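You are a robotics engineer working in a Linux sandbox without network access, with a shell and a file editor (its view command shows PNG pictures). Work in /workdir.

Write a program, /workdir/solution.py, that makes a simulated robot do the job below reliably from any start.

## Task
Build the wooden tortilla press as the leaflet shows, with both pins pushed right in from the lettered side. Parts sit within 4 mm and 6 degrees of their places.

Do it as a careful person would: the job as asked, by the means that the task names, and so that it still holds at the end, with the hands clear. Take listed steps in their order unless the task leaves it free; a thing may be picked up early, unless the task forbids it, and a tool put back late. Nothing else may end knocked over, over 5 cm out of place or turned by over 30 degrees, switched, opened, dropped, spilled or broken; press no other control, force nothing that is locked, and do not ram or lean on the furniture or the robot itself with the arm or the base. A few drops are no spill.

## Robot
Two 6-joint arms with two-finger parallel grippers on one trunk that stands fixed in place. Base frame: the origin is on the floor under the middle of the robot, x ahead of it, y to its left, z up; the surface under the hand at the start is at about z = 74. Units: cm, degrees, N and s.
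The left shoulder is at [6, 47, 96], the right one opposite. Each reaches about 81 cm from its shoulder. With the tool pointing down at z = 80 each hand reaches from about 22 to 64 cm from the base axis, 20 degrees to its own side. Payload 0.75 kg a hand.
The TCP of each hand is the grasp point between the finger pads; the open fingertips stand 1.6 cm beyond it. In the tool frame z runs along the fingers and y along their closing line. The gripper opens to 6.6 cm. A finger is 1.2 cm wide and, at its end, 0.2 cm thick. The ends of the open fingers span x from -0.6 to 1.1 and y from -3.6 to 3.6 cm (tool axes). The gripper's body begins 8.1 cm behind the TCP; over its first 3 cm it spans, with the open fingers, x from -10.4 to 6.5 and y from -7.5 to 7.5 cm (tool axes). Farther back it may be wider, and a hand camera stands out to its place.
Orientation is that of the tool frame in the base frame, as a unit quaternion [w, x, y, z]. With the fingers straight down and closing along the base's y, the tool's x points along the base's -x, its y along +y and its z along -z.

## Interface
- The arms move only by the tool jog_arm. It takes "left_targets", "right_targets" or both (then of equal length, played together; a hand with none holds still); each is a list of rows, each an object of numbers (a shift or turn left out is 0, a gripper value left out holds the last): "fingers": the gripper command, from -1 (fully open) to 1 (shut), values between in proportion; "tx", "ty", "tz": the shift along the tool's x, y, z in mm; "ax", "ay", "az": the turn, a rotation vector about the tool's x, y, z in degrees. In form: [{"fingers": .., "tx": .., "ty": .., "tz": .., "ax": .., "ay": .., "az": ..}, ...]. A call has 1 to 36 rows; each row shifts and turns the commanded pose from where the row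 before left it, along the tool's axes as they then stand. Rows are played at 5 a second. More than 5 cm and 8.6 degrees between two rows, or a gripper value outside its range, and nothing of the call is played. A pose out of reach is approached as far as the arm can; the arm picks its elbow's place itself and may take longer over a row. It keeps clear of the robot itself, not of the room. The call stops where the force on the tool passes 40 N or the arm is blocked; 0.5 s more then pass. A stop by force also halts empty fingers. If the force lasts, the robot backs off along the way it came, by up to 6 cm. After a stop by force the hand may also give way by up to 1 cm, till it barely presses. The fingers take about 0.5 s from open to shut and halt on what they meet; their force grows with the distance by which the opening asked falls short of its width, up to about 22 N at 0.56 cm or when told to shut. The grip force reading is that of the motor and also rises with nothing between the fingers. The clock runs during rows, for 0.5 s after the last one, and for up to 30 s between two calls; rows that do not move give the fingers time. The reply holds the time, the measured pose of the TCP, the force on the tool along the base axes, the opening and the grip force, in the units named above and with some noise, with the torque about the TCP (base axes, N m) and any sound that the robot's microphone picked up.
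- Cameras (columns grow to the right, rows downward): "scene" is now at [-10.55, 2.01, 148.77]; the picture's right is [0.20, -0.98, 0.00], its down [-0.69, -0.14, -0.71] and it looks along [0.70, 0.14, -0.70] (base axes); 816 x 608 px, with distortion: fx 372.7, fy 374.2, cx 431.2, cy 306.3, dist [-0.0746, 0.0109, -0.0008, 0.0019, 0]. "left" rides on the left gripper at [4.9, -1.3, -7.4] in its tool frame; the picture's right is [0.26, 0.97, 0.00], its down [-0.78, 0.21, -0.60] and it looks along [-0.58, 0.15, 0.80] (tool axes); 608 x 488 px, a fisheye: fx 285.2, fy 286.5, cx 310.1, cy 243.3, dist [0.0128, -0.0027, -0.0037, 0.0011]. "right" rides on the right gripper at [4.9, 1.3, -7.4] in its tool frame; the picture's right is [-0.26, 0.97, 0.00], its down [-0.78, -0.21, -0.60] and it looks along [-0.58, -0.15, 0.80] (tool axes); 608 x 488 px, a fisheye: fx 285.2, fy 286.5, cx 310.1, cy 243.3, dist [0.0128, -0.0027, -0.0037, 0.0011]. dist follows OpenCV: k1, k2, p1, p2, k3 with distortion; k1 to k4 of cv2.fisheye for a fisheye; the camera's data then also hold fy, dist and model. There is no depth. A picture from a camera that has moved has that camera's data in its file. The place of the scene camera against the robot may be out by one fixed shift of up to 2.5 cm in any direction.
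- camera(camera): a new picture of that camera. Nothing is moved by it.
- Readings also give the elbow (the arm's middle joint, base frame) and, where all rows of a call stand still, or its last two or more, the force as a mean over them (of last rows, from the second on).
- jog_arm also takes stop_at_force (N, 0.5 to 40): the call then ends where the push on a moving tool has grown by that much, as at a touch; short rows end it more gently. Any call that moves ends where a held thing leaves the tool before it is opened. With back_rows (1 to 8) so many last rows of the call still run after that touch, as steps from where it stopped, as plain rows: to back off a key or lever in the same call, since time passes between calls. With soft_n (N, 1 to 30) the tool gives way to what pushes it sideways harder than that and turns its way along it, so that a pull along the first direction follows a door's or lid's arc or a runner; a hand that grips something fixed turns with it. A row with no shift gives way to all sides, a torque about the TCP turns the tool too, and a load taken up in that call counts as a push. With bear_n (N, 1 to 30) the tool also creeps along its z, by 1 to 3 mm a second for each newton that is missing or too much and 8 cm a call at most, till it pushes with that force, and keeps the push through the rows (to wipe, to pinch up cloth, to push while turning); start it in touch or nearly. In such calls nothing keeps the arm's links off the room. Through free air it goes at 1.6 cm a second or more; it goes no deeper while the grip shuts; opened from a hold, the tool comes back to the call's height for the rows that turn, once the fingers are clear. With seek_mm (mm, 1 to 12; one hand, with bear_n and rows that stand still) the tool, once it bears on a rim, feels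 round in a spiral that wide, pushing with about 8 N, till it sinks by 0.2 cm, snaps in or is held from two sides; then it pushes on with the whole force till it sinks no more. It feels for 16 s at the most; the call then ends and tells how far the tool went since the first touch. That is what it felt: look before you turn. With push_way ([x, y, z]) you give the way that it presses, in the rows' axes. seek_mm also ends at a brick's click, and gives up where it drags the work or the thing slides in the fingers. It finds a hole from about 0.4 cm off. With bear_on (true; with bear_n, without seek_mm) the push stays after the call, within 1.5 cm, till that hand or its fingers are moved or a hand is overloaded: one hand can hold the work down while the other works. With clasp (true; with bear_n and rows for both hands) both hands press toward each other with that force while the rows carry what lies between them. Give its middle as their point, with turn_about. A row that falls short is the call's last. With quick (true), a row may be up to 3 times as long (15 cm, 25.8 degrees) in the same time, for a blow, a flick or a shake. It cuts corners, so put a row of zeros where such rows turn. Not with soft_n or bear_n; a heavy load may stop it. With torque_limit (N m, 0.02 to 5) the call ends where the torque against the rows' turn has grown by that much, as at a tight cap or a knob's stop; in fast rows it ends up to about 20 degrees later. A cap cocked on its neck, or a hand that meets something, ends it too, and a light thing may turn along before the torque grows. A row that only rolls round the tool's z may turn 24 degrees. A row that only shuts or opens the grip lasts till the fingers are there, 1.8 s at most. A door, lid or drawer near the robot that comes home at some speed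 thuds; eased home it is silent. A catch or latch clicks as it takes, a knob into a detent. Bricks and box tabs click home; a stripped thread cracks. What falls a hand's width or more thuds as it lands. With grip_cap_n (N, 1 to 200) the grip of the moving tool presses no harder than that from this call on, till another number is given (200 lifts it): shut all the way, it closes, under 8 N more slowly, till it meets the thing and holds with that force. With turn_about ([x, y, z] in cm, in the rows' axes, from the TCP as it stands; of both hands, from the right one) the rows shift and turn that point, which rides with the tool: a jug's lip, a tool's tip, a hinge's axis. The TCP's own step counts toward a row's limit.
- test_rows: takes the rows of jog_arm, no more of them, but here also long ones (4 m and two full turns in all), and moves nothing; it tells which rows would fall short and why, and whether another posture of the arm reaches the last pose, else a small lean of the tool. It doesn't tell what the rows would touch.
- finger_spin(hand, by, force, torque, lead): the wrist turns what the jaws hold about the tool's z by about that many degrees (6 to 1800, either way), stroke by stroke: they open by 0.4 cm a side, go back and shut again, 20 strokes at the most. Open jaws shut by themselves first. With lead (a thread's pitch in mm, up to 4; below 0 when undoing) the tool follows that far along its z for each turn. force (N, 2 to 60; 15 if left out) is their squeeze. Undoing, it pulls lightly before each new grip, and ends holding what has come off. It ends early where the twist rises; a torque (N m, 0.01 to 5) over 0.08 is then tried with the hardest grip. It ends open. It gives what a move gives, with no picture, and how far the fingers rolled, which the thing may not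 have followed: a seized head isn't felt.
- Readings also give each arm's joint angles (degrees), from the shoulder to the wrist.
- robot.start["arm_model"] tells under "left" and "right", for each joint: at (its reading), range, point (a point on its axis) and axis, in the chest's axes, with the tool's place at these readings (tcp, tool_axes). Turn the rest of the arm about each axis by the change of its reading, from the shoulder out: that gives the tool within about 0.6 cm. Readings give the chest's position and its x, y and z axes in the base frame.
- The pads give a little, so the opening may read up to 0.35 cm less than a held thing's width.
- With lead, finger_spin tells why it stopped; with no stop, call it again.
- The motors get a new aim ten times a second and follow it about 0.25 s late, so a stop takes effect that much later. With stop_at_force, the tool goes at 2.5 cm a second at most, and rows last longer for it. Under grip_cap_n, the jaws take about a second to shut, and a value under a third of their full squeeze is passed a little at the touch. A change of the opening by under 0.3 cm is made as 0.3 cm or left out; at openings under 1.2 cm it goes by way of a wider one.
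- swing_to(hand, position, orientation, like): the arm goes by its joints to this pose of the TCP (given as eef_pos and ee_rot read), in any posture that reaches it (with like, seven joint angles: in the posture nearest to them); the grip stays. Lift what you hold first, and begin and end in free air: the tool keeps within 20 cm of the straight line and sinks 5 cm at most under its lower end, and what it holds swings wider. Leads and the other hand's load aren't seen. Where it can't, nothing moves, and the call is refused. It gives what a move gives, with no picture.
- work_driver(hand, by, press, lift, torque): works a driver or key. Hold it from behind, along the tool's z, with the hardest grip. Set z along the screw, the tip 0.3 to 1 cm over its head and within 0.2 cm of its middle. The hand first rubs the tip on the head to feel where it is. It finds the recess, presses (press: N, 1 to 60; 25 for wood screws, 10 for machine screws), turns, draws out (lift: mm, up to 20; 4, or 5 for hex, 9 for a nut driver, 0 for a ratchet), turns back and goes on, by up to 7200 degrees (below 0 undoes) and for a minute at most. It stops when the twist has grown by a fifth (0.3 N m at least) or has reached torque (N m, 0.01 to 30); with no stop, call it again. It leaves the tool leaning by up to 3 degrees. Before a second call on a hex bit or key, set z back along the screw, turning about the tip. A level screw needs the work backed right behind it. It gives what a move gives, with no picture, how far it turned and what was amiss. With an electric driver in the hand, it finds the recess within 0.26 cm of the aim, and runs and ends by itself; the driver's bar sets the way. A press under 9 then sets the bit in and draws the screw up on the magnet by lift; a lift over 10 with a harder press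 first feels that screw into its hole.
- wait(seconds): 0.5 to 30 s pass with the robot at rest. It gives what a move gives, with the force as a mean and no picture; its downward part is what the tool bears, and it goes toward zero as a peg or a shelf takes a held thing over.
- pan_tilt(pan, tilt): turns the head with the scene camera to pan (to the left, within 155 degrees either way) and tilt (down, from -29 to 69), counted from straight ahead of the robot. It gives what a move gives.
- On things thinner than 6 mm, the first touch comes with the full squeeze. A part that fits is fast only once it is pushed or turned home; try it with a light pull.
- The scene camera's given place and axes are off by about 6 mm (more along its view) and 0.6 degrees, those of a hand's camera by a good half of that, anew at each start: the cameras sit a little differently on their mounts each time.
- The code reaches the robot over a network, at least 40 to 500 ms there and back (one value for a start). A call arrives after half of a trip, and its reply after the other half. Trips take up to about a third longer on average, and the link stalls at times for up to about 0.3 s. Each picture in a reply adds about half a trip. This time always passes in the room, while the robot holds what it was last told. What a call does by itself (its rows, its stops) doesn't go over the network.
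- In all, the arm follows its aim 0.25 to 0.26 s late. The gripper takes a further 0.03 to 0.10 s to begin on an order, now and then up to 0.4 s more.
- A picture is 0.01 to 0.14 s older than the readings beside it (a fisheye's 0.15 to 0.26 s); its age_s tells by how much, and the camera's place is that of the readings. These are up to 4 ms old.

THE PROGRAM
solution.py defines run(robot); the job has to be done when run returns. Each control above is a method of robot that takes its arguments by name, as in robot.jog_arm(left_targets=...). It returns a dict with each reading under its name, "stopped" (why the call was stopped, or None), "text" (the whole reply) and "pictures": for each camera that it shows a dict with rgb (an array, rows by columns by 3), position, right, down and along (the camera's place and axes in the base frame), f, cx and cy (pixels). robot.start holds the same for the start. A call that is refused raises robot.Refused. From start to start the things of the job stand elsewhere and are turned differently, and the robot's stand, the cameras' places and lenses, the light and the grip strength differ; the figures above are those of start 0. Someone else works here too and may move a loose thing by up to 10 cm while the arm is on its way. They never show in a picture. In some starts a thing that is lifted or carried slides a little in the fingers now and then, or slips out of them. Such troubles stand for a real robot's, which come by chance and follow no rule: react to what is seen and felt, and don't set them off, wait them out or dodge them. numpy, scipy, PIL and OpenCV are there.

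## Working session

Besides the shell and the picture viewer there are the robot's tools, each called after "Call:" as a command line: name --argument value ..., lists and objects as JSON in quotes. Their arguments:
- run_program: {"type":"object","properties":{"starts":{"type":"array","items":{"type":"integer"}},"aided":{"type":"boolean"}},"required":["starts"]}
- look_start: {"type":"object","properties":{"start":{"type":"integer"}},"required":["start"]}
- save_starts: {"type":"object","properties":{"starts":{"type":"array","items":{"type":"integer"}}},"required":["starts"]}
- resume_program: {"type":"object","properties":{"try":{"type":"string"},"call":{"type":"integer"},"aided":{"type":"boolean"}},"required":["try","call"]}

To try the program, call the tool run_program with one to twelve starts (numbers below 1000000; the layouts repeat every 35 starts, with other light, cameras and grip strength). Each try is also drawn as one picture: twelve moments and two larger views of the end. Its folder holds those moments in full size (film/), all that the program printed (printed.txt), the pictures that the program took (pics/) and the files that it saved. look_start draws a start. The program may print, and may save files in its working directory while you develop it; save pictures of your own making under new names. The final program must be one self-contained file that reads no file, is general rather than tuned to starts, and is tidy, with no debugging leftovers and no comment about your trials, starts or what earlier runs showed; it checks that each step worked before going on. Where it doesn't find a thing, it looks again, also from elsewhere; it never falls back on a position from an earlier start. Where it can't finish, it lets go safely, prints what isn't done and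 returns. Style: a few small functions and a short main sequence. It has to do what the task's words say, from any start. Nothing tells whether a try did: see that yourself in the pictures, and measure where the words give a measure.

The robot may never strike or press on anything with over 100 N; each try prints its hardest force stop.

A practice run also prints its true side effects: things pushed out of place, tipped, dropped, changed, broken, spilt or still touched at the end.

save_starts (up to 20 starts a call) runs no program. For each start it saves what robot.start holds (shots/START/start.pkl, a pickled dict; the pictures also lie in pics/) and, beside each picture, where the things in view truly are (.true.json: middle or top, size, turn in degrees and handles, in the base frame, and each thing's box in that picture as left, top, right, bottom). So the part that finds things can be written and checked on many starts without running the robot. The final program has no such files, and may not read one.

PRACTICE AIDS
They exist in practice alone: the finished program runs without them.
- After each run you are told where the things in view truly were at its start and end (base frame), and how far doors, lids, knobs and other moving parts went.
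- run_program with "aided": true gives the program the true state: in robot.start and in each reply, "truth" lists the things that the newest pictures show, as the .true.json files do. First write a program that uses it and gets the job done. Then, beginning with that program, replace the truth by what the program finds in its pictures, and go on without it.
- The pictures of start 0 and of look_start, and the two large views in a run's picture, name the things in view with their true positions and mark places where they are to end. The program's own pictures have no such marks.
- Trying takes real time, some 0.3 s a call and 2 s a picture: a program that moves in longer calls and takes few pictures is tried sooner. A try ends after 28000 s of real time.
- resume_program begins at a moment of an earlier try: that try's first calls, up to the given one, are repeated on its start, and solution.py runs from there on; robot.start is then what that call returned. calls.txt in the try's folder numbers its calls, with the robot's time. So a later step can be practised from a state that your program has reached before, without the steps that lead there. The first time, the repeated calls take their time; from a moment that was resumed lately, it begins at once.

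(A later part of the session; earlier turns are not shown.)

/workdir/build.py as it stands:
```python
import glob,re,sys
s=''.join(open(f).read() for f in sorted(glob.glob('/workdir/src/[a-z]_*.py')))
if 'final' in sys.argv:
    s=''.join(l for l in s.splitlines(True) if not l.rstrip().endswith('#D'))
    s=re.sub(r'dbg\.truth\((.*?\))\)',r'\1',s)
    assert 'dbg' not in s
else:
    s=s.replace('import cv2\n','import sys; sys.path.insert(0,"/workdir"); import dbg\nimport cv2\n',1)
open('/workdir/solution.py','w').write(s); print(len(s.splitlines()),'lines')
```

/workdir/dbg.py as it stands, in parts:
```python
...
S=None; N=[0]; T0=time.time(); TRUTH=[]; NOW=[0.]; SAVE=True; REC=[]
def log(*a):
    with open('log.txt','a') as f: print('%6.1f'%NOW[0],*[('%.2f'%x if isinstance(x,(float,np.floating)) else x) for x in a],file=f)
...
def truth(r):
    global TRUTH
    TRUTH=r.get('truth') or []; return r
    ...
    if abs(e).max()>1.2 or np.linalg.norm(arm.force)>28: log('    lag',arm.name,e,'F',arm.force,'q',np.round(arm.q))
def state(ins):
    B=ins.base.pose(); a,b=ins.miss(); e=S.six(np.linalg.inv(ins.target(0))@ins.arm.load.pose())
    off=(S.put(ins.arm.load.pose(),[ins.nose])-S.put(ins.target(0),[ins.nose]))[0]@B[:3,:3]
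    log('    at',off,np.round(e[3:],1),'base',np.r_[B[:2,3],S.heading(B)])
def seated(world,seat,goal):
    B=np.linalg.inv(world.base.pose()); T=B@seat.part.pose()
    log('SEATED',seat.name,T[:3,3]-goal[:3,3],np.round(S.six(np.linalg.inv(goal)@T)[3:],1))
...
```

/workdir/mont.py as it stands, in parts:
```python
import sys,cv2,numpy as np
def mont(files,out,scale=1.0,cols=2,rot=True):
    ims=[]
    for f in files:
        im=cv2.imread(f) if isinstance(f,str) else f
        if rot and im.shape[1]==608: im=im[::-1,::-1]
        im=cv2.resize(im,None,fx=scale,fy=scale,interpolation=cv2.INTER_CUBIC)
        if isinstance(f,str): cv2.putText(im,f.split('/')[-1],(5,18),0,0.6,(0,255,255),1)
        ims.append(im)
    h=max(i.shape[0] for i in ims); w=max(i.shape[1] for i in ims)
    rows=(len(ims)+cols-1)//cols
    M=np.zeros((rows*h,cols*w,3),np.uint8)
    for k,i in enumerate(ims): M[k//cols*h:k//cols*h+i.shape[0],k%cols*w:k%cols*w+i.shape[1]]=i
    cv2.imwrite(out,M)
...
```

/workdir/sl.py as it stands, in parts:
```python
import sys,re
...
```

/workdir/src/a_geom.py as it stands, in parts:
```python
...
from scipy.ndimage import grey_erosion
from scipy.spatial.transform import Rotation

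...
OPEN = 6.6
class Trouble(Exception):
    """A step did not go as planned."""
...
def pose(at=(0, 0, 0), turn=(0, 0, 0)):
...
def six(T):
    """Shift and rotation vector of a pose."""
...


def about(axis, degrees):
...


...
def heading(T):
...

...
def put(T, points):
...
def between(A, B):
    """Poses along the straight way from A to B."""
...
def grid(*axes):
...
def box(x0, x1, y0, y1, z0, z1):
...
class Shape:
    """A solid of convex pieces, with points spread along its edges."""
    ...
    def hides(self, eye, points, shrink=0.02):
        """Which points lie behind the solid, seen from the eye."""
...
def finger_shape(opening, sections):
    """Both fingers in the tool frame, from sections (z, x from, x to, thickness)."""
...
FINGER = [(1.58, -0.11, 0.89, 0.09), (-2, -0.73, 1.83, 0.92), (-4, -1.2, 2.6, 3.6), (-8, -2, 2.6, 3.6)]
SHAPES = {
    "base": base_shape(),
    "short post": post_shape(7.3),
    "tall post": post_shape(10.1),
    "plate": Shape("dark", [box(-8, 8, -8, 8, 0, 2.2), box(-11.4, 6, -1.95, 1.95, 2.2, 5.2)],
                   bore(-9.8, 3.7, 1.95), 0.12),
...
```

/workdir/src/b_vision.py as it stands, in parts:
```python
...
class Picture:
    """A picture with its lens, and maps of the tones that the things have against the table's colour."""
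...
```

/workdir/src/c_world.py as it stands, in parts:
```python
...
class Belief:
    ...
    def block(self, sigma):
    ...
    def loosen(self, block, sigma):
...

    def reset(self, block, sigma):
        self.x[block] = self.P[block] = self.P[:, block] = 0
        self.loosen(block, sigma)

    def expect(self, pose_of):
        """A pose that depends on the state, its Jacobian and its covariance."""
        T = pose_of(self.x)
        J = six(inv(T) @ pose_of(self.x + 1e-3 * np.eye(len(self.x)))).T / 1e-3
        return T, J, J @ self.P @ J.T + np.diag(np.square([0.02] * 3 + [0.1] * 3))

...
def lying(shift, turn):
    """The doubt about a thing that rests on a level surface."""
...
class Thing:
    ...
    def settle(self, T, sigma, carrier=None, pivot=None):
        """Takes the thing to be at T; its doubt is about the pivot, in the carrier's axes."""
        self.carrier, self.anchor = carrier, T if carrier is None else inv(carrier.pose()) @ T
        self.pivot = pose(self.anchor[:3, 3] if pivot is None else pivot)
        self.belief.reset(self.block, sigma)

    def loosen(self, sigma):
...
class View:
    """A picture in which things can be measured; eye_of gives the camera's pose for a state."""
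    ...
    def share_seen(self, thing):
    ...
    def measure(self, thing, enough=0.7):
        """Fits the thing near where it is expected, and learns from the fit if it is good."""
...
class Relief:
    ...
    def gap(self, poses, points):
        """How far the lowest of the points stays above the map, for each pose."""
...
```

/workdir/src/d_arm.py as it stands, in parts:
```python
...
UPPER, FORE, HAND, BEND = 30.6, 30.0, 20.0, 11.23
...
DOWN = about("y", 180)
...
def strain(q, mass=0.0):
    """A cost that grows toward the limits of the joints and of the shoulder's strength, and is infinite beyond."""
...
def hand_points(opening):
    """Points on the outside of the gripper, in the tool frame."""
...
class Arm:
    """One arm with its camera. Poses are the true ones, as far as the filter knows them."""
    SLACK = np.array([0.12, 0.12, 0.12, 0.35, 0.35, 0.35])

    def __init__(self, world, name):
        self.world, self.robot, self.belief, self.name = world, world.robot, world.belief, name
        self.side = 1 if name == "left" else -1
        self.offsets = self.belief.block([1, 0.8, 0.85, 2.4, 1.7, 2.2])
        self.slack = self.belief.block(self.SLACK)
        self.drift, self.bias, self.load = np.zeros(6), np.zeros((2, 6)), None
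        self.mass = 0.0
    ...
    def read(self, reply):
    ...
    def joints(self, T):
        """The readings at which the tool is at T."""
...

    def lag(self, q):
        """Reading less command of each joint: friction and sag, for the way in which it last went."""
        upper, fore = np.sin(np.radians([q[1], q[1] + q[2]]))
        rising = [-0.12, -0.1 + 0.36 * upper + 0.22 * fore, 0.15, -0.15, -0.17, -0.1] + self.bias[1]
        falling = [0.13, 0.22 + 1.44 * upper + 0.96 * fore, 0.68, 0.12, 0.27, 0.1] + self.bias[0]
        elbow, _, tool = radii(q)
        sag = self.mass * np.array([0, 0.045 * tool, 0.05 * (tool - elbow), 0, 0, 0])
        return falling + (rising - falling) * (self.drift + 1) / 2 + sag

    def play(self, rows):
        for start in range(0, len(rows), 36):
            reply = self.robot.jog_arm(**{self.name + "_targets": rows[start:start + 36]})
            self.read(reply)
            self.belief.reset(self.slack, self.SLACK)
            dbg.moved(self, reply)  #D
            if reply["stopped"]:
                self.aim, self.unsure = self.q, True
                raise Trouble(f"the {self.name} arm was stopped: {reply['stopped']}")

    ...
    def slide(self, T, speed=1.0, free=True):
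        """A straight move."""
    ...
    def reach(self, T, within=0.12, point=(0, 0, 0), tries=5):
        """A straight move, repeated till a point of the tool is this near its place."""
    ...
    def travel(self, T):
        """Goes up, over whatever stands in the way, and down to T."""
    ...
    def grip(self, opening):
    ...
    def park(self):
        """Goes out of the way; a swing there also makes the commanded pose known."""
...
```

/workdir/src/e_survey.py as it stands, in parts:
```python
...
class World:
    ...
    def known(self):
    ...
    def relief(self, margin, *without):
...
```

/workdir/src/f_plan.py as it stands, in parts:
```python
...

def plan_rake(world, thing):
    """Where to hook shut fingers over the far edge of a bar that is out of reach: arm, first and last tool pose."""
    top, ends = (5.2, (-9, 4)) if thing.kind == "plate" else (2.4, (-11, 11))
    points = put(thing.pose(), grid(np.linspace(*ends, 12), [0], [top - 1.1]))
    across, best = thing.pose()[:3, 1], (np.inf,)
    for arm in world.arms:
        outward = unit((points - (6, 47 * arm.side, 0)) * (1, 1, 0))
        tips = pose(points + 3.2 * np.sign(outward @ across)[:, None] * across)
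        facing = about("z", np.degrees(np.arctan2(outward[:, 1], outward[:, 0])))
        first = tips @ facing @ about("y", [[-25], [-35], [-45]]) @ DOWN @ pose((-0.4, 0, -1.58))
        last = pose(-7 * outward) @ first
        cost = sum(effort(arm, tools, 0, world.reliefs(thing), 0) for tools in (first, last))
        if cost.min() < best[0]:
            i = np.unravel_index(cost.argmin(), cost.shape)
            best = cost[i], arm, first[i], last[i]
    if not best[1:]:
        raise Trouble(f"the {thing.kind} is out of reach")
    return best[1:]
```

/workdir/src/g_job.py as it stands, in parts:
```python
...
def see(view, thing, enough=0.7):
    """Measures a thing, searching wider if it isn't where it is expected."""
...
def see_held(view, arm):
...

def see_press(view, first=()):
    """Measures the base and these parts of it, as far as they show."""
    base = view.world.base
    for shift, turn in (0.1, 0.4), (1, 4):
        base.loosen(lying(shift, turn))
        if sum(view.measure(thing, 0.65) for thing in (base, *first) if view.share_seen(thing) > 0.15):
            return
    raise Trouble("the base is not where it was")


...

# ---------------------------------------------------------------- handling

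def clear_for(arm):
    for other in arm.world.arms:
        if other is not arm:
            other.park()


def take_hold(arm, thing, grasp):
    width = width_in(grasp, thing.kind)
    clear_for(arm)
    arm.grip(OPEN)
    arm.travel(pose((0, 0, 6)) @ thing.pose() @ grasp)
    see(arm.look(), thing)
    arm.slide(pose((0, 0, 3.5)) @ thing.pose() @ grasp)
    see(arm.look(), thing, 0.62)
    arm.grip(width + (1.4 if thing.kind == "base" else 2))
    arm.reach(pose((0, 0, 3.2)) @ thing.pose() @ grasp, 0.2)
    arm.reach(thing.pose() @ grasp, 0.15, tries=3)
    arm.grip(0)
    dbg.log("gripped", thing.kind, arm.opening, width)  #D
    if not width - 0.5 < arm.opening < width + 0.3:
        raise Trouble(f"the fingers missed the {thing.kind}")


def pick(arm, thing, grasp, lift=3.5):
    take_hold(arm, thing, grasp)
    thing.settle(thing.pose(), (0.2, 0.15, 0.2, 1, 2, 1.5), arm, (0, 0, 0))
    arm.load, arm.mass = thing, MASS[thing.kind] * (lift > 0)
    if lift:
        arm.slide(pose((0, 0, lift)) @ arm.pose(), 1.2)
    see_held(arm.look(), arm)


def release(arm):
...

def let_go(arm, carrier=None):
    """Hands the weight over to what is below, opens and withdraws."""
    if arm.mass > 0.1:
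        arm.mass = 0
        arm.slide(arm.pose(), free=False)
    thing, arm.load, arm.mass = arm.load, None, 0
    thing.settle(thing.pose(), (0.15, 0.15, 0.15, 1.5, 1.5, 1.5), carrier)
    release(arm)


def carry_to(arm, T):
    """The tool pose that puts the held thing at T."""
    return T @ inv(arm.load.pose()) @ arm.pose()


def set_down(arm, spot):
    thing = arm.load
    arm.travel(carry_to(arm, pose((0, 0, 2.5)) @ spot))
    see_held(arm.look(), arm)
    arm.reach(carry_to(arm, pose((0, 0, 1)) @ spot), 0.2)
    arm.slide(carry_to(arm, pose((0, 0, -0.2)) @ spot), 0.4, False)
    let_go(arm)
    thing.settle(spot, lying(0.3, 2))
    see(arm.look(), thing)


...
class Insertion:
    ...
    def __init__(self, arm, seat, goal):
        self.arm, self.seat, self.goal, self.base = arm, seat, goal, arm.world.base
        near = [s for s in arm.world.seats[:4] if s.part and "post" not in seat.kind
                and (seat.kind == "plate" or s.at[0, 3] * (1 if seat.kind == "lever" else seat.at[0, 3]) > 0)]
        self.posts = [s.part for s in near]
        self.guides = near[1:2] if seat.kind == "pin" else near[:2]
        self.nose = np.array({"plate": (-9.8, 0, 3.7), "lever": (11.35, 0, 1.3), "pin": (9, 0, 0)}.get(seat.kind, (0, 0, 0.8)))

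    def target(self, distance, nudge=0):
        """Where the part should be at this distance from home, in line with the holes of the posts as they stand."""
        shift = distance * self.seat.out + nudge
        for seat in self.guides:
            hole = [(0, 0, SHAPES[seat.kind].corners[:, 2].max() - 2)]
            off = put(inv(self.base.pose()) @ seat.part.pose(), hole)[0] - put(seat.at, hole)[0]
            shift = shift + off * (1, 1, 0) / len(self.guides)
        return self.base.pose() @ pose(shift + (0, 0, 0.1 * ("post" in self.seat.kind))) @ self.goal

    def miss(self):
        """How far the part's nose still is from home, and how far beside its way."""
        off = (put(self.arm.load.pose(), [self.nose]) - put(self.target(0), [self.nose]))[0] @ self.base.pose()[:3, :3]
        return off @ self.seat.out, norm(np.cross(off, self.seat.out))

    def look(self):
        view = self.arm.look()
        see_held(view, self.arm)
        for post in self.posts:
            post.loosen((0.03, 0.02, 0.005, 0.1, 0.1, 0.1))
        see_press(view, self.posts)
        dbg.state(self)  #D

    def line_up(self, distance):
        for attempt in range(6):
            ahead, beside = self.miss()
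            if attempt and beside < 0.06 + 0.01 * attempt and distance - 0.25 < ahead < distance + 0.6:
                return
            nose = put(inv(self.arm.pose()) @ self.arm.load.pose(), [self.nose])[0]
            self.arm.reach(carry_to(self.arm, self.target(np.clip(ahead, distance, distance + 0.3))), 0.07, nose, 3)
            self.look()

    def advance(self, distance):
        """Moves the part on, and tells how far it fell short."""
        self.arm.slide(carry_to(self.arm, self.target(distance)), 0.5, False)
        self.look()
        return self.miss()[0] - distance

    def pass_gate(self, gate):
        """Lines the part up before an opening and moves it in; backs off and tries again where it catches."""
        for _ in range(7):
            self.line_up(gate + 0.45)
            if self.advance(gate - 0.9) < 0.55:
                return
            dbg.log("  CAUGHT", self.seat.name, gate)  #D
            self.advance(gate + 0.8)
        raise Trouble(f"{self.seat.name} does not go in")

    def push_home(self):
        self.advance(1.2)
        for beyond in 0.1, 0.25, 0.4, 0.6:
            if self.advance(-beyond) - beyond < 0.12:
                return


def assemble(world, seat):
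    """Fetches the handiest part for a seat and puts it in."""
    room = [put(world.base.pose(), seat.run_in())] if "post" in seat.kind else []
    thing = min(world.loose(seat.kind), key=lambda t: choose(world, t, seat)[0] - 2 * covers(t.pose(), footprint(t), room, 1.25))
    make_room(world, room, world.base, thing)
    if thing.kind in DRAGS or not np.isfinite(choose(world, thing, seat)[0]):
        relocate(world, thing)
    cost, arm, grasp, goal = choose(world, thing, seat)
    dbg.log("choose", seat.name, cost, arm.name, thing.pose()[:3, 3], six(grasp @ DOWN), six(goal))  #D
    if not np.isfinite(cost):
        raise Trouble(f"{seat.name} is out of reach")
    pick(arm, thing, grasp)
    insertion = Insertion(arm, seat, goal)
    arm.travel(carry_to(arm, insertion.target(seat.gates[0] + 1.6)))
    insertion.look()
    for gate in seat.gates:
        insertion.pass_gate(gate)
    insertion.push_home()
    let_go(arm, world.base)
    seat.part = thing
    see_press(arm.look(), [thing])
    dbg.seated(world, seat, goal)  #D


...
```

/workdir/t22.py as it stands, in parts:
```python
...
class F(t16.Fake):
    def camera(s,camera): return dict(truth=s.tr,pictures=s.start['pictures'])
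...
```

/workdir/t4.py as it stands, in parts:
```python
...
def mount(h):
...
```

View /workdir/v/m.png

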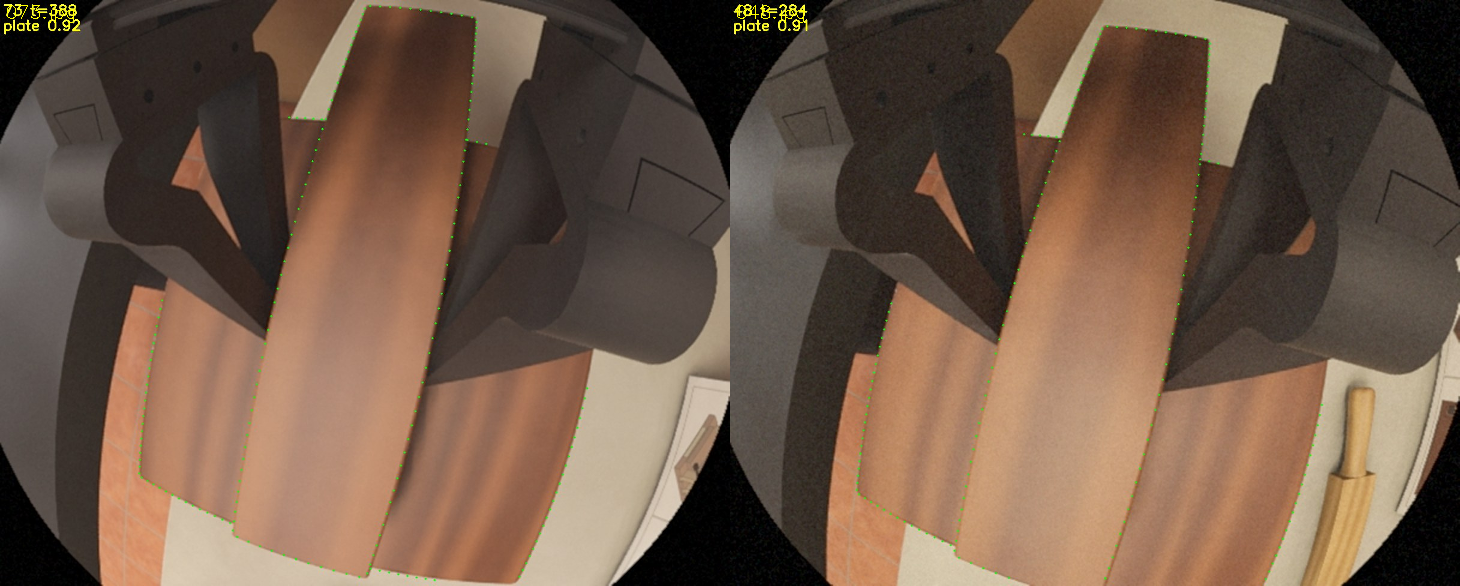

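```bash
cd /workdir; cat > ed.py <<'E'
def sub(f,a,b):
    f='/workdir/src/'+f; s=open(f).read(); assert s.count(a)==1,(f,s.count(a),a); open(f,'w').write(s.replace(a,b))
def cut(f,a,b,new):
    f='/workdir/src/'+f; s=open(f).read(); i=s.index(a); j=s.index(b,i+1) if b else len(s); open(f,'w').write(s[:i]+new+s[j:])
A,B,C,D,E,F,G='a_geom.py b_vision.py c_world.py d_arm.py e_survey.py f_plan.py g_job.py'.split()
E
python3 - <<'X'
from ed import *
cut(C,'    def reset(self','    def expect','''    def fade(self, block, sigma, keep=0.0):
        """Forgets all but a share of what is known about a block."""
        self.x[block] *= keep
        self.P[block] *= keep
        self.P[:, block] *= keep
        self.loosen(block, np.multiply(sigma, np.sqrt(1 - keep ** 2)))

''')
sub(C,'self.belief.reset(self.block, sigma)','self.belief.fade(self.block, sigma)')
sub(A,'SHAPES = {','GRIPPER = Shape("black", [box(-4, 6.5, -7.5, 7.5, -12, -7), box(-4, 4, -4, 4, -24, -12)], step=9)\nSHAPES = {')
sub(D,'''            self.read(reply)
            self.belief.reset(self.slack, self.SLACK)
''','''            before = self.q
            self.read(reply)
            self.belief.fade(self.slack, self.SLACK, 0.93 * np.exp(-abs(self.q - before).max() / 25))
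''')
sub(D,'SLACK = np.array([0.12, 0.12, 0.12, 0.35, 0.35, 0.35])','SLACK = np.array([0.15, 0.15, 0.15, 0.45, 0.45, 0.45])')
cut(D,'    def look(self):','    def lag(','''    def other(self):
        return self.world.arms[self.side > 0]

    def solids(self, T):
        """What the hand hides things with, at the tool pose T."""
        return [(finger_shape(min(self.opening + 0.55, OPEN), FINGER), T), (GRIPPER, T)]

    def look(self):
        picture = Picture(dbg.truth(self.robot.camera(camera=self.name))["pictures"][self.name], self.table_colour)
        other = self.other().solids(inv(self.pose() @ self.mount) @ self.other().pose())
        return View(self.world, picture, lambda x: self.pose(x) @ self.mount, self.solids(inv(self.mount))[:1] + other)

''')
sub(F,'''def plan_rake(''','''def arm_points(arm, tools):
    """Points on the hand and along the forearm, for each of these tool poses."""
    wrist = put(tools, [(0, 0, -HAND)])
    forearm = wrist + np.linspace(0, 0.4, 5)[:, None] * ((6, 47 * arm.side, 130) - wrist)
    return np.concatenate([put(tools, hand_points(OPEN)), put(tools, [(0, 0, -17)]), forearm], -2)


def vantage(arm, points, azimuth, busy=()):
    """A tool pose from which the camera sees these points, clear of the other hand at its busy poses."""
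    turn, height, distance, aside = grid(np.arange(0, 360, 15), [20, 35, 50], [21, 26, 32], [0, 15, 30]).T
    eyes = pose(points.mean(0)) @ about("z", turn + 180) @ about("y", height) @ pose(np.outer(distance, (-1, 0, 0)))
    tools = eyes @ about("y", aside - 90) @ DOWN @ pose(-arm.mount[:3, 3])
    cost = strain(arm.joints(tools)) + 1 - np.cos(np.radians(turn - azimuth)) + 0.05 * distance + 0.01 * abs(height - 35)
    cost[arm.world.relief(2).gap(tools, hand_points(OPEN)) < 2] = np.inf
    solids = [(t.shape, t.pose()) for t in arm.world.known()] + [s for T in busy for s in arm.other().solids(T)]
    other = arm_points(arm.other(), np.array([arm.other().pose(), *busy])).reshape(-1, 3)
    for i in np.argsort(cost)[:120]:
        hidden = np.any([shape.hides(put(inv(T) @ eyes[i], [(0, 0, 0)])[0], put(inv(T), points)) for shape, T in solids], 0)
        near = cdist(arm_points(arm, tools[i]), other).min()
        cost[i] += 4 * hidden.mean() + (np.inf if near < 7 else 0.1 * max(12 - near, 0)) - 100
    return tools[cost.argmin()] if cost.min() < 0 else None


def plan_rake(''')
sub(A,'from scipy.spatial.transform','from scipy.spatial.distance import cdist\nfrom scipy.spatial.transform')
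cut(G,'def see_press(','# ---------------------------------------------------------------- handling','''def see_press(views, parts=()):
    """Measures the base and these parts of it, as far as they show."""
    base = views[0].world.base
    for shift, turn in (0.1, 0.4), (1, 4):
        base.loosen(lying(shift, turn))
        if sum(view.measure(t, 0.65) for view in views for t in (base, *parts) if view.share_seen(t) > 0.15):
            return
    raise Trouble("the base is not where it was")


def go_and_see(arm, points, azimuth, busy=()):
    """Takes the camera to where it sees these points, if there is such a place."""
    T = vantage(arm, points, azimuth, busy)
    dbg.log("vantage", arm.name, T if T is None else six(T @ DOWN))  #D
    if T is not None:
        arm.grip(OPEN)
        arm.travel(T)
    return T is not None


def get_bearings(world):
    """Each hand looks at the base and round it from two sides, which also tells its arm's errors."""
    for arm in world.arms:
        for azimuth in 180, 80 * arm.side:
            if go_and_see(arm, put(world.base.pose(), grid([-12, 0, 12], [-8.5, 0, 8.5], [3])), azimuth):
                view = arm.look()
                see(view, world.base)
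                for thing in world.known():
                    if thing.kind not in ("base", "leaflet") and view.share_seen(thing) > 0.7:
                        view.measure(thing)
        arm.park()


''')
cut(G,'def clear_for(','def take_hold','')
s=open('src/g_job.py').read().replace('clear_for(arm)','arm.other().park()'); open('src/g_job.py','w').write(s)
sub(G,'''    if lift:
        arm.slide(pose((0, 0, lift)) @ arm.pose(), 1.2)
''','''    if lift:
        arm.slide(pose((0, 0, lift)) @ arm.pose(), 1.2)
    arm.belief.loosen(arm.slack, 5 * arm.mass * arm.SLACK)
''')
cut(G,'def let_go(','def carry_to','''def let_go(arm, T, doubt, carrier=None):
    """Hands the weight over to what is below, opens and withdraws; the thing is expected to stay at T."""
    thing, arm.load, mass, arm.mass = arm.load, None, arm.mass, 0
    if mass > 0.1:
        arm.slide(arm.pose(), free=False)
    arm.belief.loosen(arm.slack, 5 * mass * arm.SLACK)
    thing.settle(T, doubt, carrier)
    release(arm)


''')
sub(G,'''    let_go(arm)
    thing.settle(spot, lying(0.3, 2))
''','''    let_go(arm, spot, lying(0.3, 2))
''')
cut(G,'    def look(self):','    def line_up','''    def call_watcher(self):
        """Brings the other hand's camera to where it sees the part meet the posts."""
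        arm, seat, base = self.arm, self.seat, self.base.pose()
        busy = [carry_to(arm, self.target(distance)) for distance in (0, seat.gates[0] / 2, seat.gates[0] + 3)]
        tops = [put(p.pose(), grid([-1.7, 1.7], [-1.2, 1.2], [p.shape.corners[:, 2].max() - 1])) for p in self.posts]
        noses = put(self.target(seat.gates[0]), self.nose + grid(*[[-2.1, 2.1]] * 3))
        azimuth = heading(base) + (-50 if arm.side > 0 else 210)
        self.watched = go_and_see(arm.other(), np.vstack([*tops, noses]), azimuth, busy)

    def look(self):
        views = [self.arm.look()]
        see_held(views[0], self.arm)
        for post in self.posts:
            post.loosen((0.03, 0.02, 0.005, 0.1, 0.1, 0.1))
        views += [self.arm.other().look()] if self.watched else []
        see_press(views[::-1], self.posts)
        for view in views[1:]:
            view.measure(self.arm.load, 0.62)
        dbg.state(self)  #D

''')
sub(G,'arm, seat, goal, arm.world.base\n','arm, seat, goal, arm.world.base\n        self.watched = False\n')
sub(G,'''    insertion.look()
    for gate''','''    if insertion.posts:
        insertion.call_watcher()
    insertion.look()
    for gate''')
sub(G,'''    let_go(arm, world.base)
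    seat.part = thing
    see_press(arm.look(), [thing])
''','''    let_go(arm, insertion.target(max(insertion.miss()[0], 0)) @ pose((0, 0, -0.1 * ("post" in seat.kind))),
           (0.15, 0.12, 0.03, 0.3, 0.3, 1.2), world.base)
    seat.part = thing
    see_press([arm.look()] + ([arm.other().look()] if insertion.watched else []), [thing] + insertion.posts)
''')
X
python3 build.py; grep CHECK runs/013_start5/log.txt | tail -1;  grep CHECK runs/013_start7/log.txt | tail -1; awk '$2>236 && $2<238' runs/013_start5/calls.txt;  awk '$2>329 && $2<335' runs/013_start7/calls.txt
```

```text
1301 lines
 237.4 CHECKPOINT
 327.8 CHECKPOINT
140 237.4 s jog_arm
141 237.6 s camera
```

```bash
cd /workdir; cat > ck.py <<'E'
import sys
# checkpoints of a run: call number and what follows
d=sys.argv[1]; calls=[l.split() for l in open(d+'/calls.txt') if l[0].isdigit()]; L=open(d+'/log.txt').read().split('\n')
for i,l in enumerate(L):
    if 'CHECKPOINT' in l:
        t=float(l.split()[0]); n=[c[0] for c in calls if float(c[1])<t+1.3 and (float(c[1])<t+.05 or c[3]=='camera')]
        nx=next((m for m in L[i+1:] if 'choose' in m or 'TROUBLE' in m),'')
        print(t,'call',n[-1],' '.join(nx.split()[1:5]))
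E
python3 ck.py runs/013_start5 | tail -1; python3 ck.py runs/013_start7 | tail -1
```

```text
237.4 call 141 choose plate 0.65 left
327.8 call 209 choose plate 1.47 left
```

Call:
resume_program --try "013_start5" --call 141 --aided true

```text
start 5: the program ran to its end; ended at 415 s after 149 calls; force stops 0; side effects: press plate is still touched; picture: runs/014_start5/film.png
truly, at the start (base frame, cm): wooden press base middle [43.7, 1.0, 75.4], turned -88.0 degrees; short wooden post middle [30.9, 32.9, 77.6], turned 137.0 degrees; short wooden post middle [34.9, 18.5, 77.6], turned 88.0 degrees; tall wooden post middle [31.5, -20.9, 79.0], turned 98.0 degrees; tall wooden post middle [50.3, -32.8, 79.0], turned 143.0 degrees; wooden press plate middle [51.7, 31.9, 76.6], turned -4.0 degrees; wooden press lever middle [62.9, -6.5, 75.3], turned -78.0 degrees; wooden pin middle [50.0, -17.2, 76.2], turned -83.0 degrees; wooden pin middle [50.7, -23.6, 76.2], turned -83.0 degrees; pin rest middle [50.5, -20.5, 75.0], turned -83.0 degrees
truly, at the end (base frame, cm): wooden press base middle [38.1, 3.1, 75.4], turned -86.0 degrees; short wooden post middle [40.5, 13.2, 78.9], turned 94.0 degrees; short wooden post middle [34.2, 12.9, 78.9], turned -87.0 degrees; tall wooden post middle [35.7, -6.9, 80.2], turned 95.0 degrees; tall wooden post middle [42.0, -6.4, 80.2], turned 95.0 degrees; wooden press plate middle [38.1, 5.2, 83.6], turned -86.0 degrees; wooden press lever middle [62.9, -6.5, 75.3], turned -78.0 degrees; wooden pin middle [50.0, -17.2, 76.2], turned -83.0 degrees; wooden pin middle [50.7, -23.6, 76.2], turned -83.0 degrees; pin rest middle [50.5, -20.5, 75.0], turned -83.0 degrees; tortilla press leaflet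 middle [82.3, 15.3, 87.3], turned -95.0 degrees
trouble: plate does not go in
```

```bash
cd /workdir; python3 sl.py runs/014_start5 | cut -c1-140 | head -75; ls runs/014_start5/d | grep jpg | tail -1
```

```text
 237.6 restored /workdir/tmp/ck/5_237.4.pkl
 237.6 left mount 0.92 [ 0.41 -0.3 -0.51 0. -0.01 0.01]
 237.6 right mount 0.82 [ 0.06 0.09 -0.68 -0.01 -0.02 0. ]
 237.6 CHECKPOINT
 237.6 plan plate here 0.65 best 0.28 onward 0.65
 237.6 choose plate 0.65 left [54.08 31.31 74. ] [ -1.06 0. 4.13 -38.96 0. 175.73] [ 0. -0. 2.8 -0. 0. -0. ]
 262.6 reach 0.14 0.15 0.20 0.15
 268.3 gripped plate 3.86 3.90
 286.5 vantage right [ 20.26 -5.96 98.23 18.3 -68.31 26.14]
 293.9 at [ 0.09 0.02 10.74] [ 0.5 -0.6 -0.3] base [ 38.57 2.62 -86.28]
 296.4 reach 0.43 0.19 0.16
 298.6 at [-0.08 -0.01 9.37] [-0.3 0.3 -0.1] base [ 38.57 2.59 -86.42]
 300.6 reach 0.15 0.09 0.12
 302.9 at [ 0.02 -0.14 9.3 ] [-0.3 0.1 0.3] base [ 38.62 2.64 -86.49]
 304.9 reach 0.10 0.17 0.16
 307.1 at [0.09 0.09 9.39] [ 0. -0.1 0.1] base [ 38.64 2.66 -86.53]
 309.1 reach 0.06
 309.1 at [0.03 0.03 9.28] [ 0.1 -0. 0. ] base [ 38.64 2.67 -86.59]
 312.0 at [-0.02 -0.01 7.72] [ 0.3 0.1 -0.1] base [ 38.67 2.67 -86.62]
 314.4 reach 0.14 0.23 0.23
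 316.6 at [-0.09 -0.05 6.36] [ 0. 0.2 -0. ] base [ 38.7 2.67 -86.63]
 318.5 reach 0.10 0.18 0.16
 320.8 at [0.06 0.12 6.5 ] [ 0.2 0.1 -0.4] base [ 38.72 2.67 -86.62]
 322.7 reach 0.06
 322.7 at [-0.02 0.04 6.52] [ 0.3 -0.2 0.2] base [ 38.76 2.68 -86.73]
 325.4 at [-0.26 -0.27 4.54] [-0.4 0.5 0.1] base [ 38.8 2.67 -86.82]
 327.4 reach 0.10 0.07
 328.5 at [0.04 0.13 4.24] [ 0. -0.1 -0.3] base [ 38.74 2.7 -86.67]
 330.6 reach 0.17 0.12 0.06
 332.9 at [-0.03 0.06 4.28] [0.3 0.2 0.1] base [ 38.74 2.71 -86.67]
 335.7 pic 27 plate 0.69 n 179 e [-0.31 0.02 -0.03 0.45 5.14 -0.02]
 335.7 at [0.38 0.07 3.79] [ 0.9 4.9 -0.4] base [ 38.78 2.73 -86.75]
 335.7 CAUGHT plate 3.50
 339.9 at [0.1 0.2 4.47] [0.4 0.7 0.1] base [ 38.68 2.67 -87.05]
 342.1 reach 0.13 0.21 0.04
 344.3 at [0.06 0.02 4.39] [-0.1 -0.3 -0.1] base [ 38.71 2.68 -87.05]
 347.1 pic 33 plate 0.56 n 179 e [-0.07 -0.07 -0.03 -0.83 0.28 -0.54]
 347.1 at [0.37 0.06 3.8 ] [ 0.3 6.2 -0.3] base [ 38.67 2.69 -86.97]
 347.1 CAUGHT plate 3.50
 352.2 at [0.11 0.05 4.5 ] [ 0.3 0.2 -0.3] base [ 38.69 2.67 -87.01]
 354.2 reach 0.24 0.16 0.21
 356.5 at [-0.01 -0.03 4.14] [-0.1 0.3 -0.2] base [ 38.67 2.66 -87.14]
 359.3 at [0.24 0.04 3.75] [0.2 4.5 0.2] base [ 38.69 2.68 -87.16]
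 359.3 CAUGHT plate 3.50
 363.7 at [ 0.06 -0.05 4.63] [0.4 1.1 0. ] base [ 38.71 2.66 -87.2 ]
 366.2 reach 0.18 0.09 0.23
 368.4 at [-0.01 0.04 4.08] [-0.4 0.1 -0.3] base [ 38.68 2.67 -87.24]
 371.5 pic 45 plate 0.71 n 184 e [-0.33 -0.01 -0.03 -0.11 5.13 -0.04]
 371.5 at [ 0.27 -0.01 3.73] [0.4 4.8 0.2] base [ 38.71 2.69 -87.17]
 371.5 CAUGHT plate 3.50
 375.9 at [0.15 0.02 4.45] [0.2 0.6 0.1] base [ 38.69 2.65 -87.28]
 378.1 reach 0.09 0.12 0.05
 380.4 at [0.08 0.01 4.34] [ 0.4 0.1 -0.3] base [ 38.69 2.65 -87.27]
 382.6 reach 0.13 0.09 0.10
 385.0 at [-0.05 0.11 4.22] [-0.1 0.2 -0.2] base [ 38.66 2.67 -87.13]
 387.1 reach 0.16 0.07
 388.2 at [-0. 0.07 4.36] [ 0.3 -0. -0.1] base [ 38.65 2.66 -87.07]
 391.2 pic 55 plate 0.61 n 177 e [-0.41 -0.02 -0.04 -0.2 6.28 0. ]
 391.2 at [0.38 0.01 3.81] [ 0.5 6.5 -0.3] base [ 38.68 2.7 -87.09]
 391.2 CAUGHT plate 3.50
 395.9 at [0.03 0.04 4.26] [ 0. 0. -0.1] base [ 38.68 2.68 -87.02]
 398.0 reach 0.09 0.07 0.07
 400.2 at [0.03 0.05 4.33] [ 0.2 -0.1 -0. ] base [ 38.68 2.67 -87. ]
 403.1 at [0.43 0.47 3.65] [ 0.9 -1. -0.1] base [ 38.71 2.68 -86.74]
 403.1 CAUGHT plate 3.50
 406.0 at [0.03 0.07 4.24] [ 0.2 -0. -0. ] base [ 38.7 2.67 -86.83]
 408.1 reach 0.05
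 408.1 at [0.05 0.03 4.27] [ 0.4 -0.1 -0.2] base [ 38.69 2.67 -86.82]
 410.9 lag left [ 0.03 -1.35 0.01 0.08 0.23 -0.94] F [-10. 9.2 18.8] q [-39. 45. 94. -93. 42. -52.]
 410.9 at [0.2 0.03 3.67] [-0. -1. 0.4] base [ 38.7 2.66 -86.9 ]
 410.9 CAUGHT plate 3.50
 413.8 at [-0.01 -0. 4.27] [ 0.1 0.2 -0.1] base [ 38.68 2.66 -86.9 ]
 413.8 TROUBLE plate does not go in
 413.8 real s 804.94
070.jpg
```

```bash
cd /workdir; python3 - <<'E'
import cv2,numpy as np
from mont import mont
a=[cv2.imread('runs/014_start5/d/%03d.jpg'%i) for i in(25,26,27,28)]
mont(a,'v/m.png',0.75,2,False)
E
```

```text
(no output)
```

View /workdir/v/m.png

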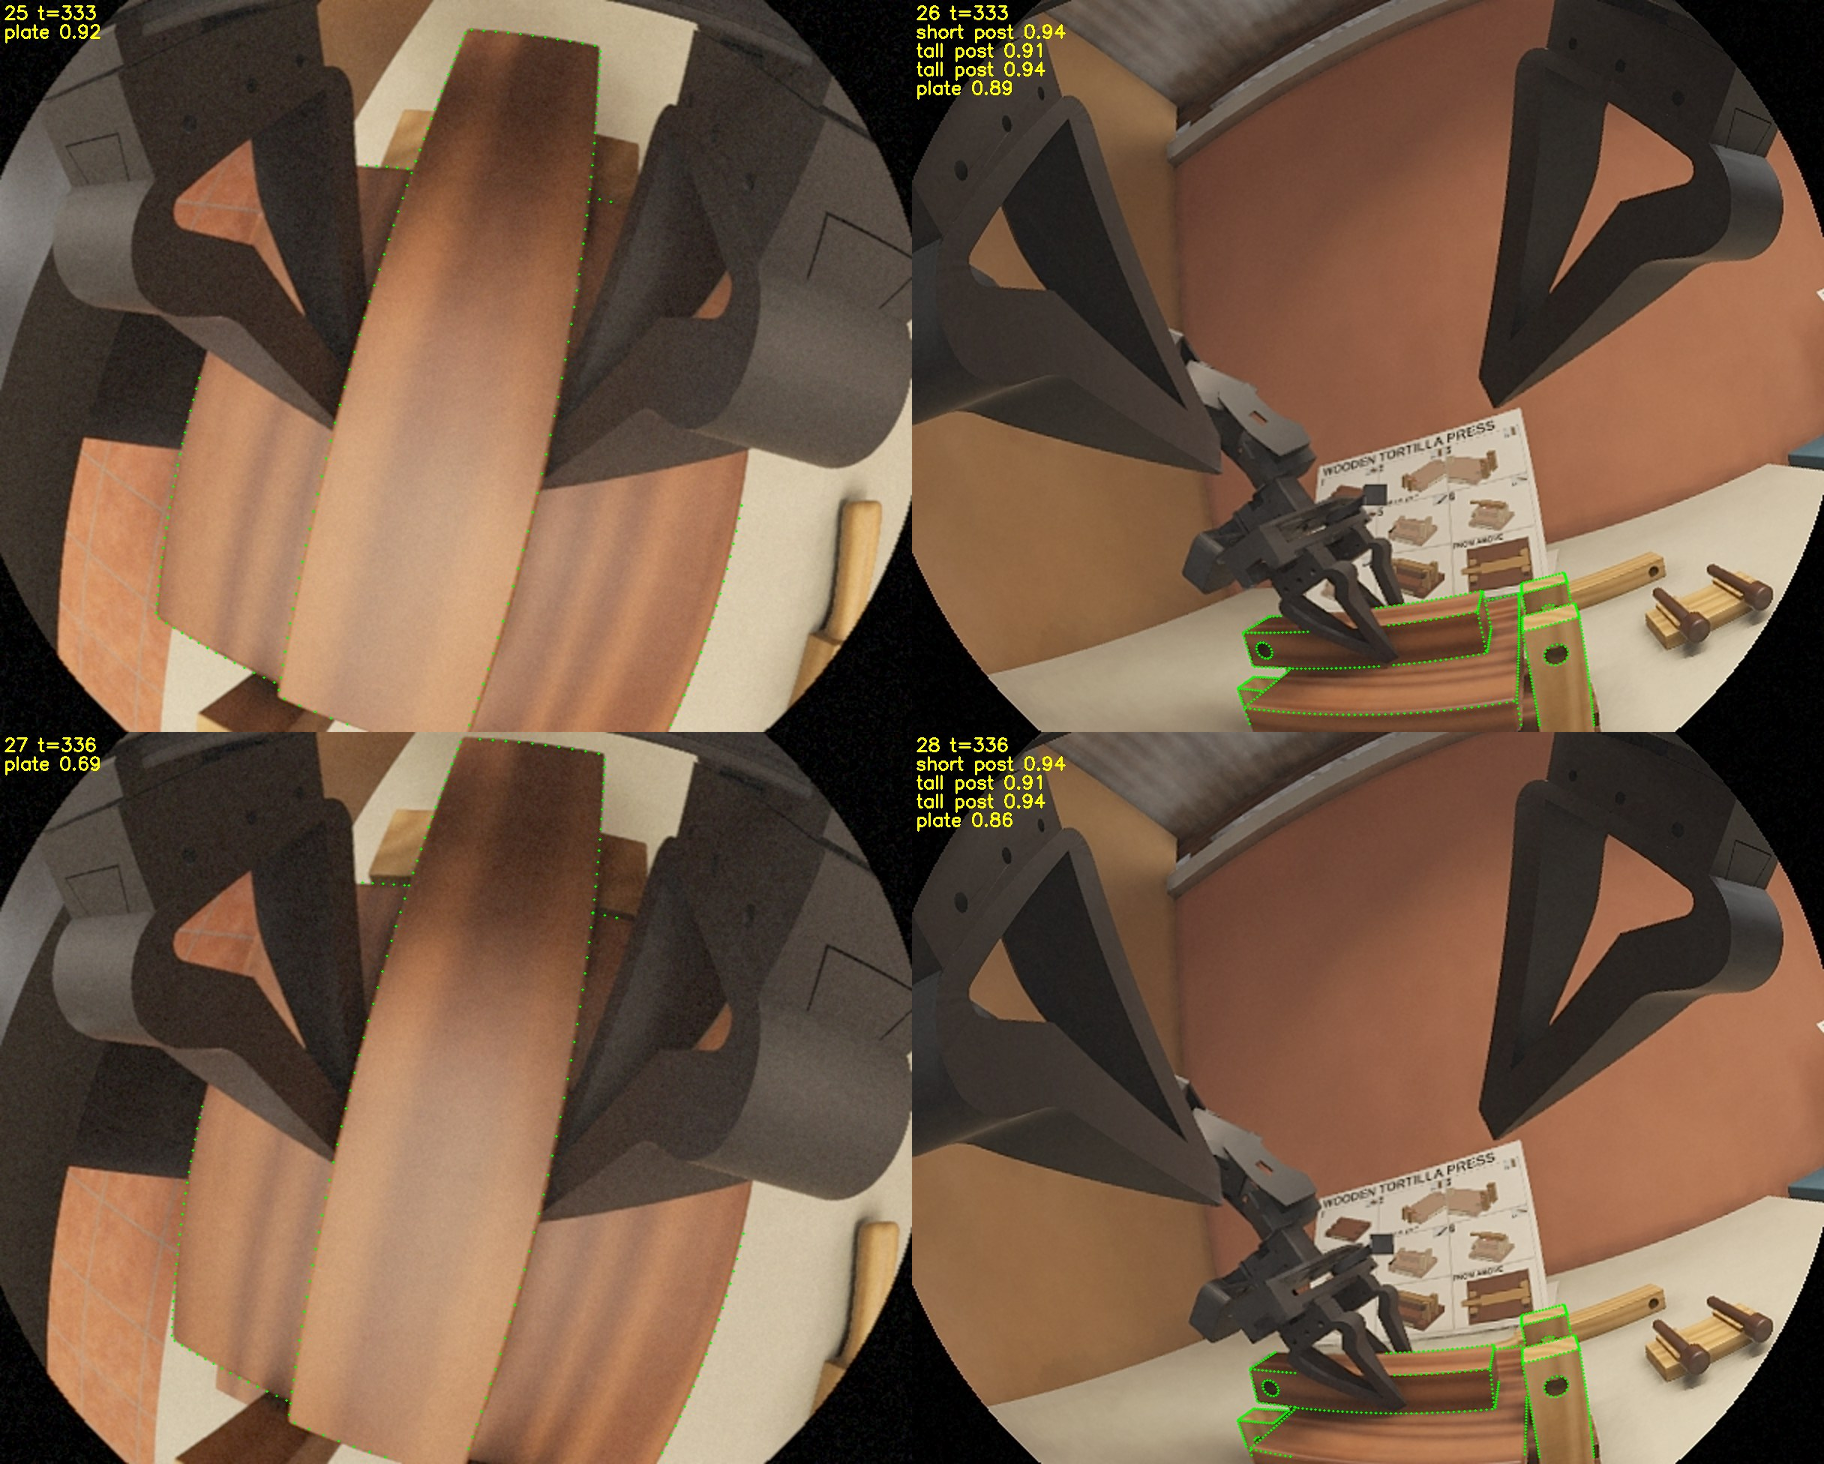

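```bash
cd /workdir; python3 - <<'X'
from ed import *
sub(F,'[21, 26, 32], [0, 15, 30]).T','[21, 26, 32], [20, 32]).T')
sub(G,'''    for shift, turn in (0.1, 0.4), (1, 4):
        base.loosen(lying(shift, turn))
        if sum(view.measure(t, 0.65) for view in views for t in (base, *parts) if view.share_seen(t) > 0.15):''','''    for shift, turn, share in (0.07, 0.3, 0.04), (1, 4, 0.15):
        base.loosen(lying(shift, turn))
        if sum(view.measure(t, 0.65) for view in views for t in (base, *parts) if view.share_seen(t) > share):''')
cut(G,'    def target(self','    def miss','''    def target(self, distance):
        """Where the part should be at this distance from home, in line with the holes of the posts as they stand."""
        shift = distance * self.seat.out + self.nudge
        for seat in self.guides:
            hole = [(0, 0, SHAPES[seat.kind].corners[:, 2].max() - 2)]
            off = put(inv(self.base.pose()) @ seat.part.pose(), hole)[0] - put(seat.at, hole)[0]
            shift = shift + off * (1, 1, 0) / len(self.guides)
        return self.base.pose() @ pose(shift + (0, 0, 0.1 * ("post" in self.seat.kind))) @ self.goal

''')
sub(G,'self.watched = False','self.watched, self.nudge = False, np.zeros(3)')
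cut(G,'    def line_up','def assemble','''    def line_up(self, distance):
        for attempt in range(5):
            ahead, beside = self.miss()
            if beside < 0.07 + 0.02 * attempt and distance - 0.2 < ahead < distance + 0.6:
                return
            nose = put(inv(self.arm.pose()) @ self.arm.load.pose(), [self.nose])[0]
            self.arm.reach(carry_to(self.arm, self.target(np.clip(ahead, distance, distance + 0.2))), 0.09, nose, 4)
            self.look()

    def advance(self, distance):
        """Moves the part on, and tells how far it fell short."""
        self.arm.slide(carry_to(self.arm, self.target(distance)), 0.5, False)
        self.look()
        return self.miss()[0] - distance

    def pass_gate(self, gate):
        """Lines the part up before an opening and moves it in; backs off and tries again where it catches."""
        across = np.array([1.0, 0, 0] if self.seat.kind == "pin" or gate > 5 else [0, 1.0, 0])
        for aside in 0, 0, 0.1, -0.1, 0, 0.2, -0.2, 0.1, -0.1:
            self.nudge = aside * across
            self.line_up(gate + 0.4)
            if self.advance(gate - 0.9) < 0.6:
                return
            dbg.log("  CAUGHT", self.seat.name, gate)  #D
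            self.advance(gate + 0.7)
        raise Trouble(f"{self.seat.name} does not go in")

    def push_home(self):
        """Goes the rest of the way; a post is kept to the outer wall of its slot, which leaves most room between."""
        self.advance(1.2)
        if "post" in self.seat.kind:
            self.nudge = np.array([0, 0.04 * self.seat.at[1, 3], -0.05])
        for beyond in 0.1, 0.25, 0.4, 0.6:
            if self.advance(-beyond) - beyond < 0.12:
                return


''')
cut('../dbg.py','def state(','def seated','''def state(ins):
    B=ins.base.pose(); a,b=ins.miss(); e=S.six(np.linalg.inv(ins.target(0))@ins.arm.load.pose())
    off=(S.put(ins.arm.load.pose(),[ins.nose])-S.put(ins.target(0),[ins.nose]))[0]@B[:3,:3]+ins.nudge
    g=[(np.linalg.inv(B)@s.part.pose())[:2,3] for s in ins.guides]
    log('    at',off,np.round(e[3:],1),'base',np.r_[B[:2,3],S.heading(B)],*g)
''')
X
python3 build.py
```

```text
1306 lines
```

Call:
resume_program --try "013_start5" --call 141

```text
start 5: the program ran to its end; ended at 393 s after 108 calls; force stops 0; side effects: press pin is still touched; picture: runs/015_start5/film.png
truly, at the start (base frame, cm): wooden press base middle [43.7, 1.0, 75.4], turned -88.0 degrees; short wooden post middle [30.9, 32.9, 77.6], turned 137.0 degrees; short wooden post middle [34.9, 18.5, 77.6], turned 88.0 degrees; tall wooden post middle [31.5, -20.9, 79.0], turned 98.0 degrees; tall wooden post middle [50.3, -32.8, 79.0], turned 143.0 degrees; wooden press plate middle [51.7, 31.9, 76.6], turned -4.0 degrees; wooden press lever middle [62.9, -6.5, 75.3], turned -78.0 degrees; wooden pin middle [50.0, -17.2, 76.2], turned -83.0 degrees; wooden pin middle [50.7, -23.6, 76.2], turned -83.0 degrees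; pin rest middle [50.5, -20.5, 75.0], turned -83.0 degrees
truly, at the end (base frame, cm): wooden press base middle [38.1, 3.1, 75.4], turned -86.0 degrees; short wooden post middle [40.5, 13.2, 78.8], turned 94.0 degrees; short wooden post middle [34.2, 12.8, 78.8], turned -85.0 degrees; tall wooden post middle [35.7, -6.9, 80.2], turned 95.0 degrees; tall wooden post middle [42.0, -6.4, 80.2], turned 95.0 degrees; wooden press plate middle [37.9, 5.0, 79.4], turned -86.0 degrees; wooden press lever middle [62.9, -6.5, 75.3], turned -78.0 degrees; wooden pin middle [50.0, -17.2, 76.2], turned -83.0 degrees; wooden pin middle [33.1, 12.7, 80.5], turned -85.0 degrees; pin rest middle [50.5, -20.5, 75.0], turned -83.0 degrees
trouble: the pin is not in the hand
```

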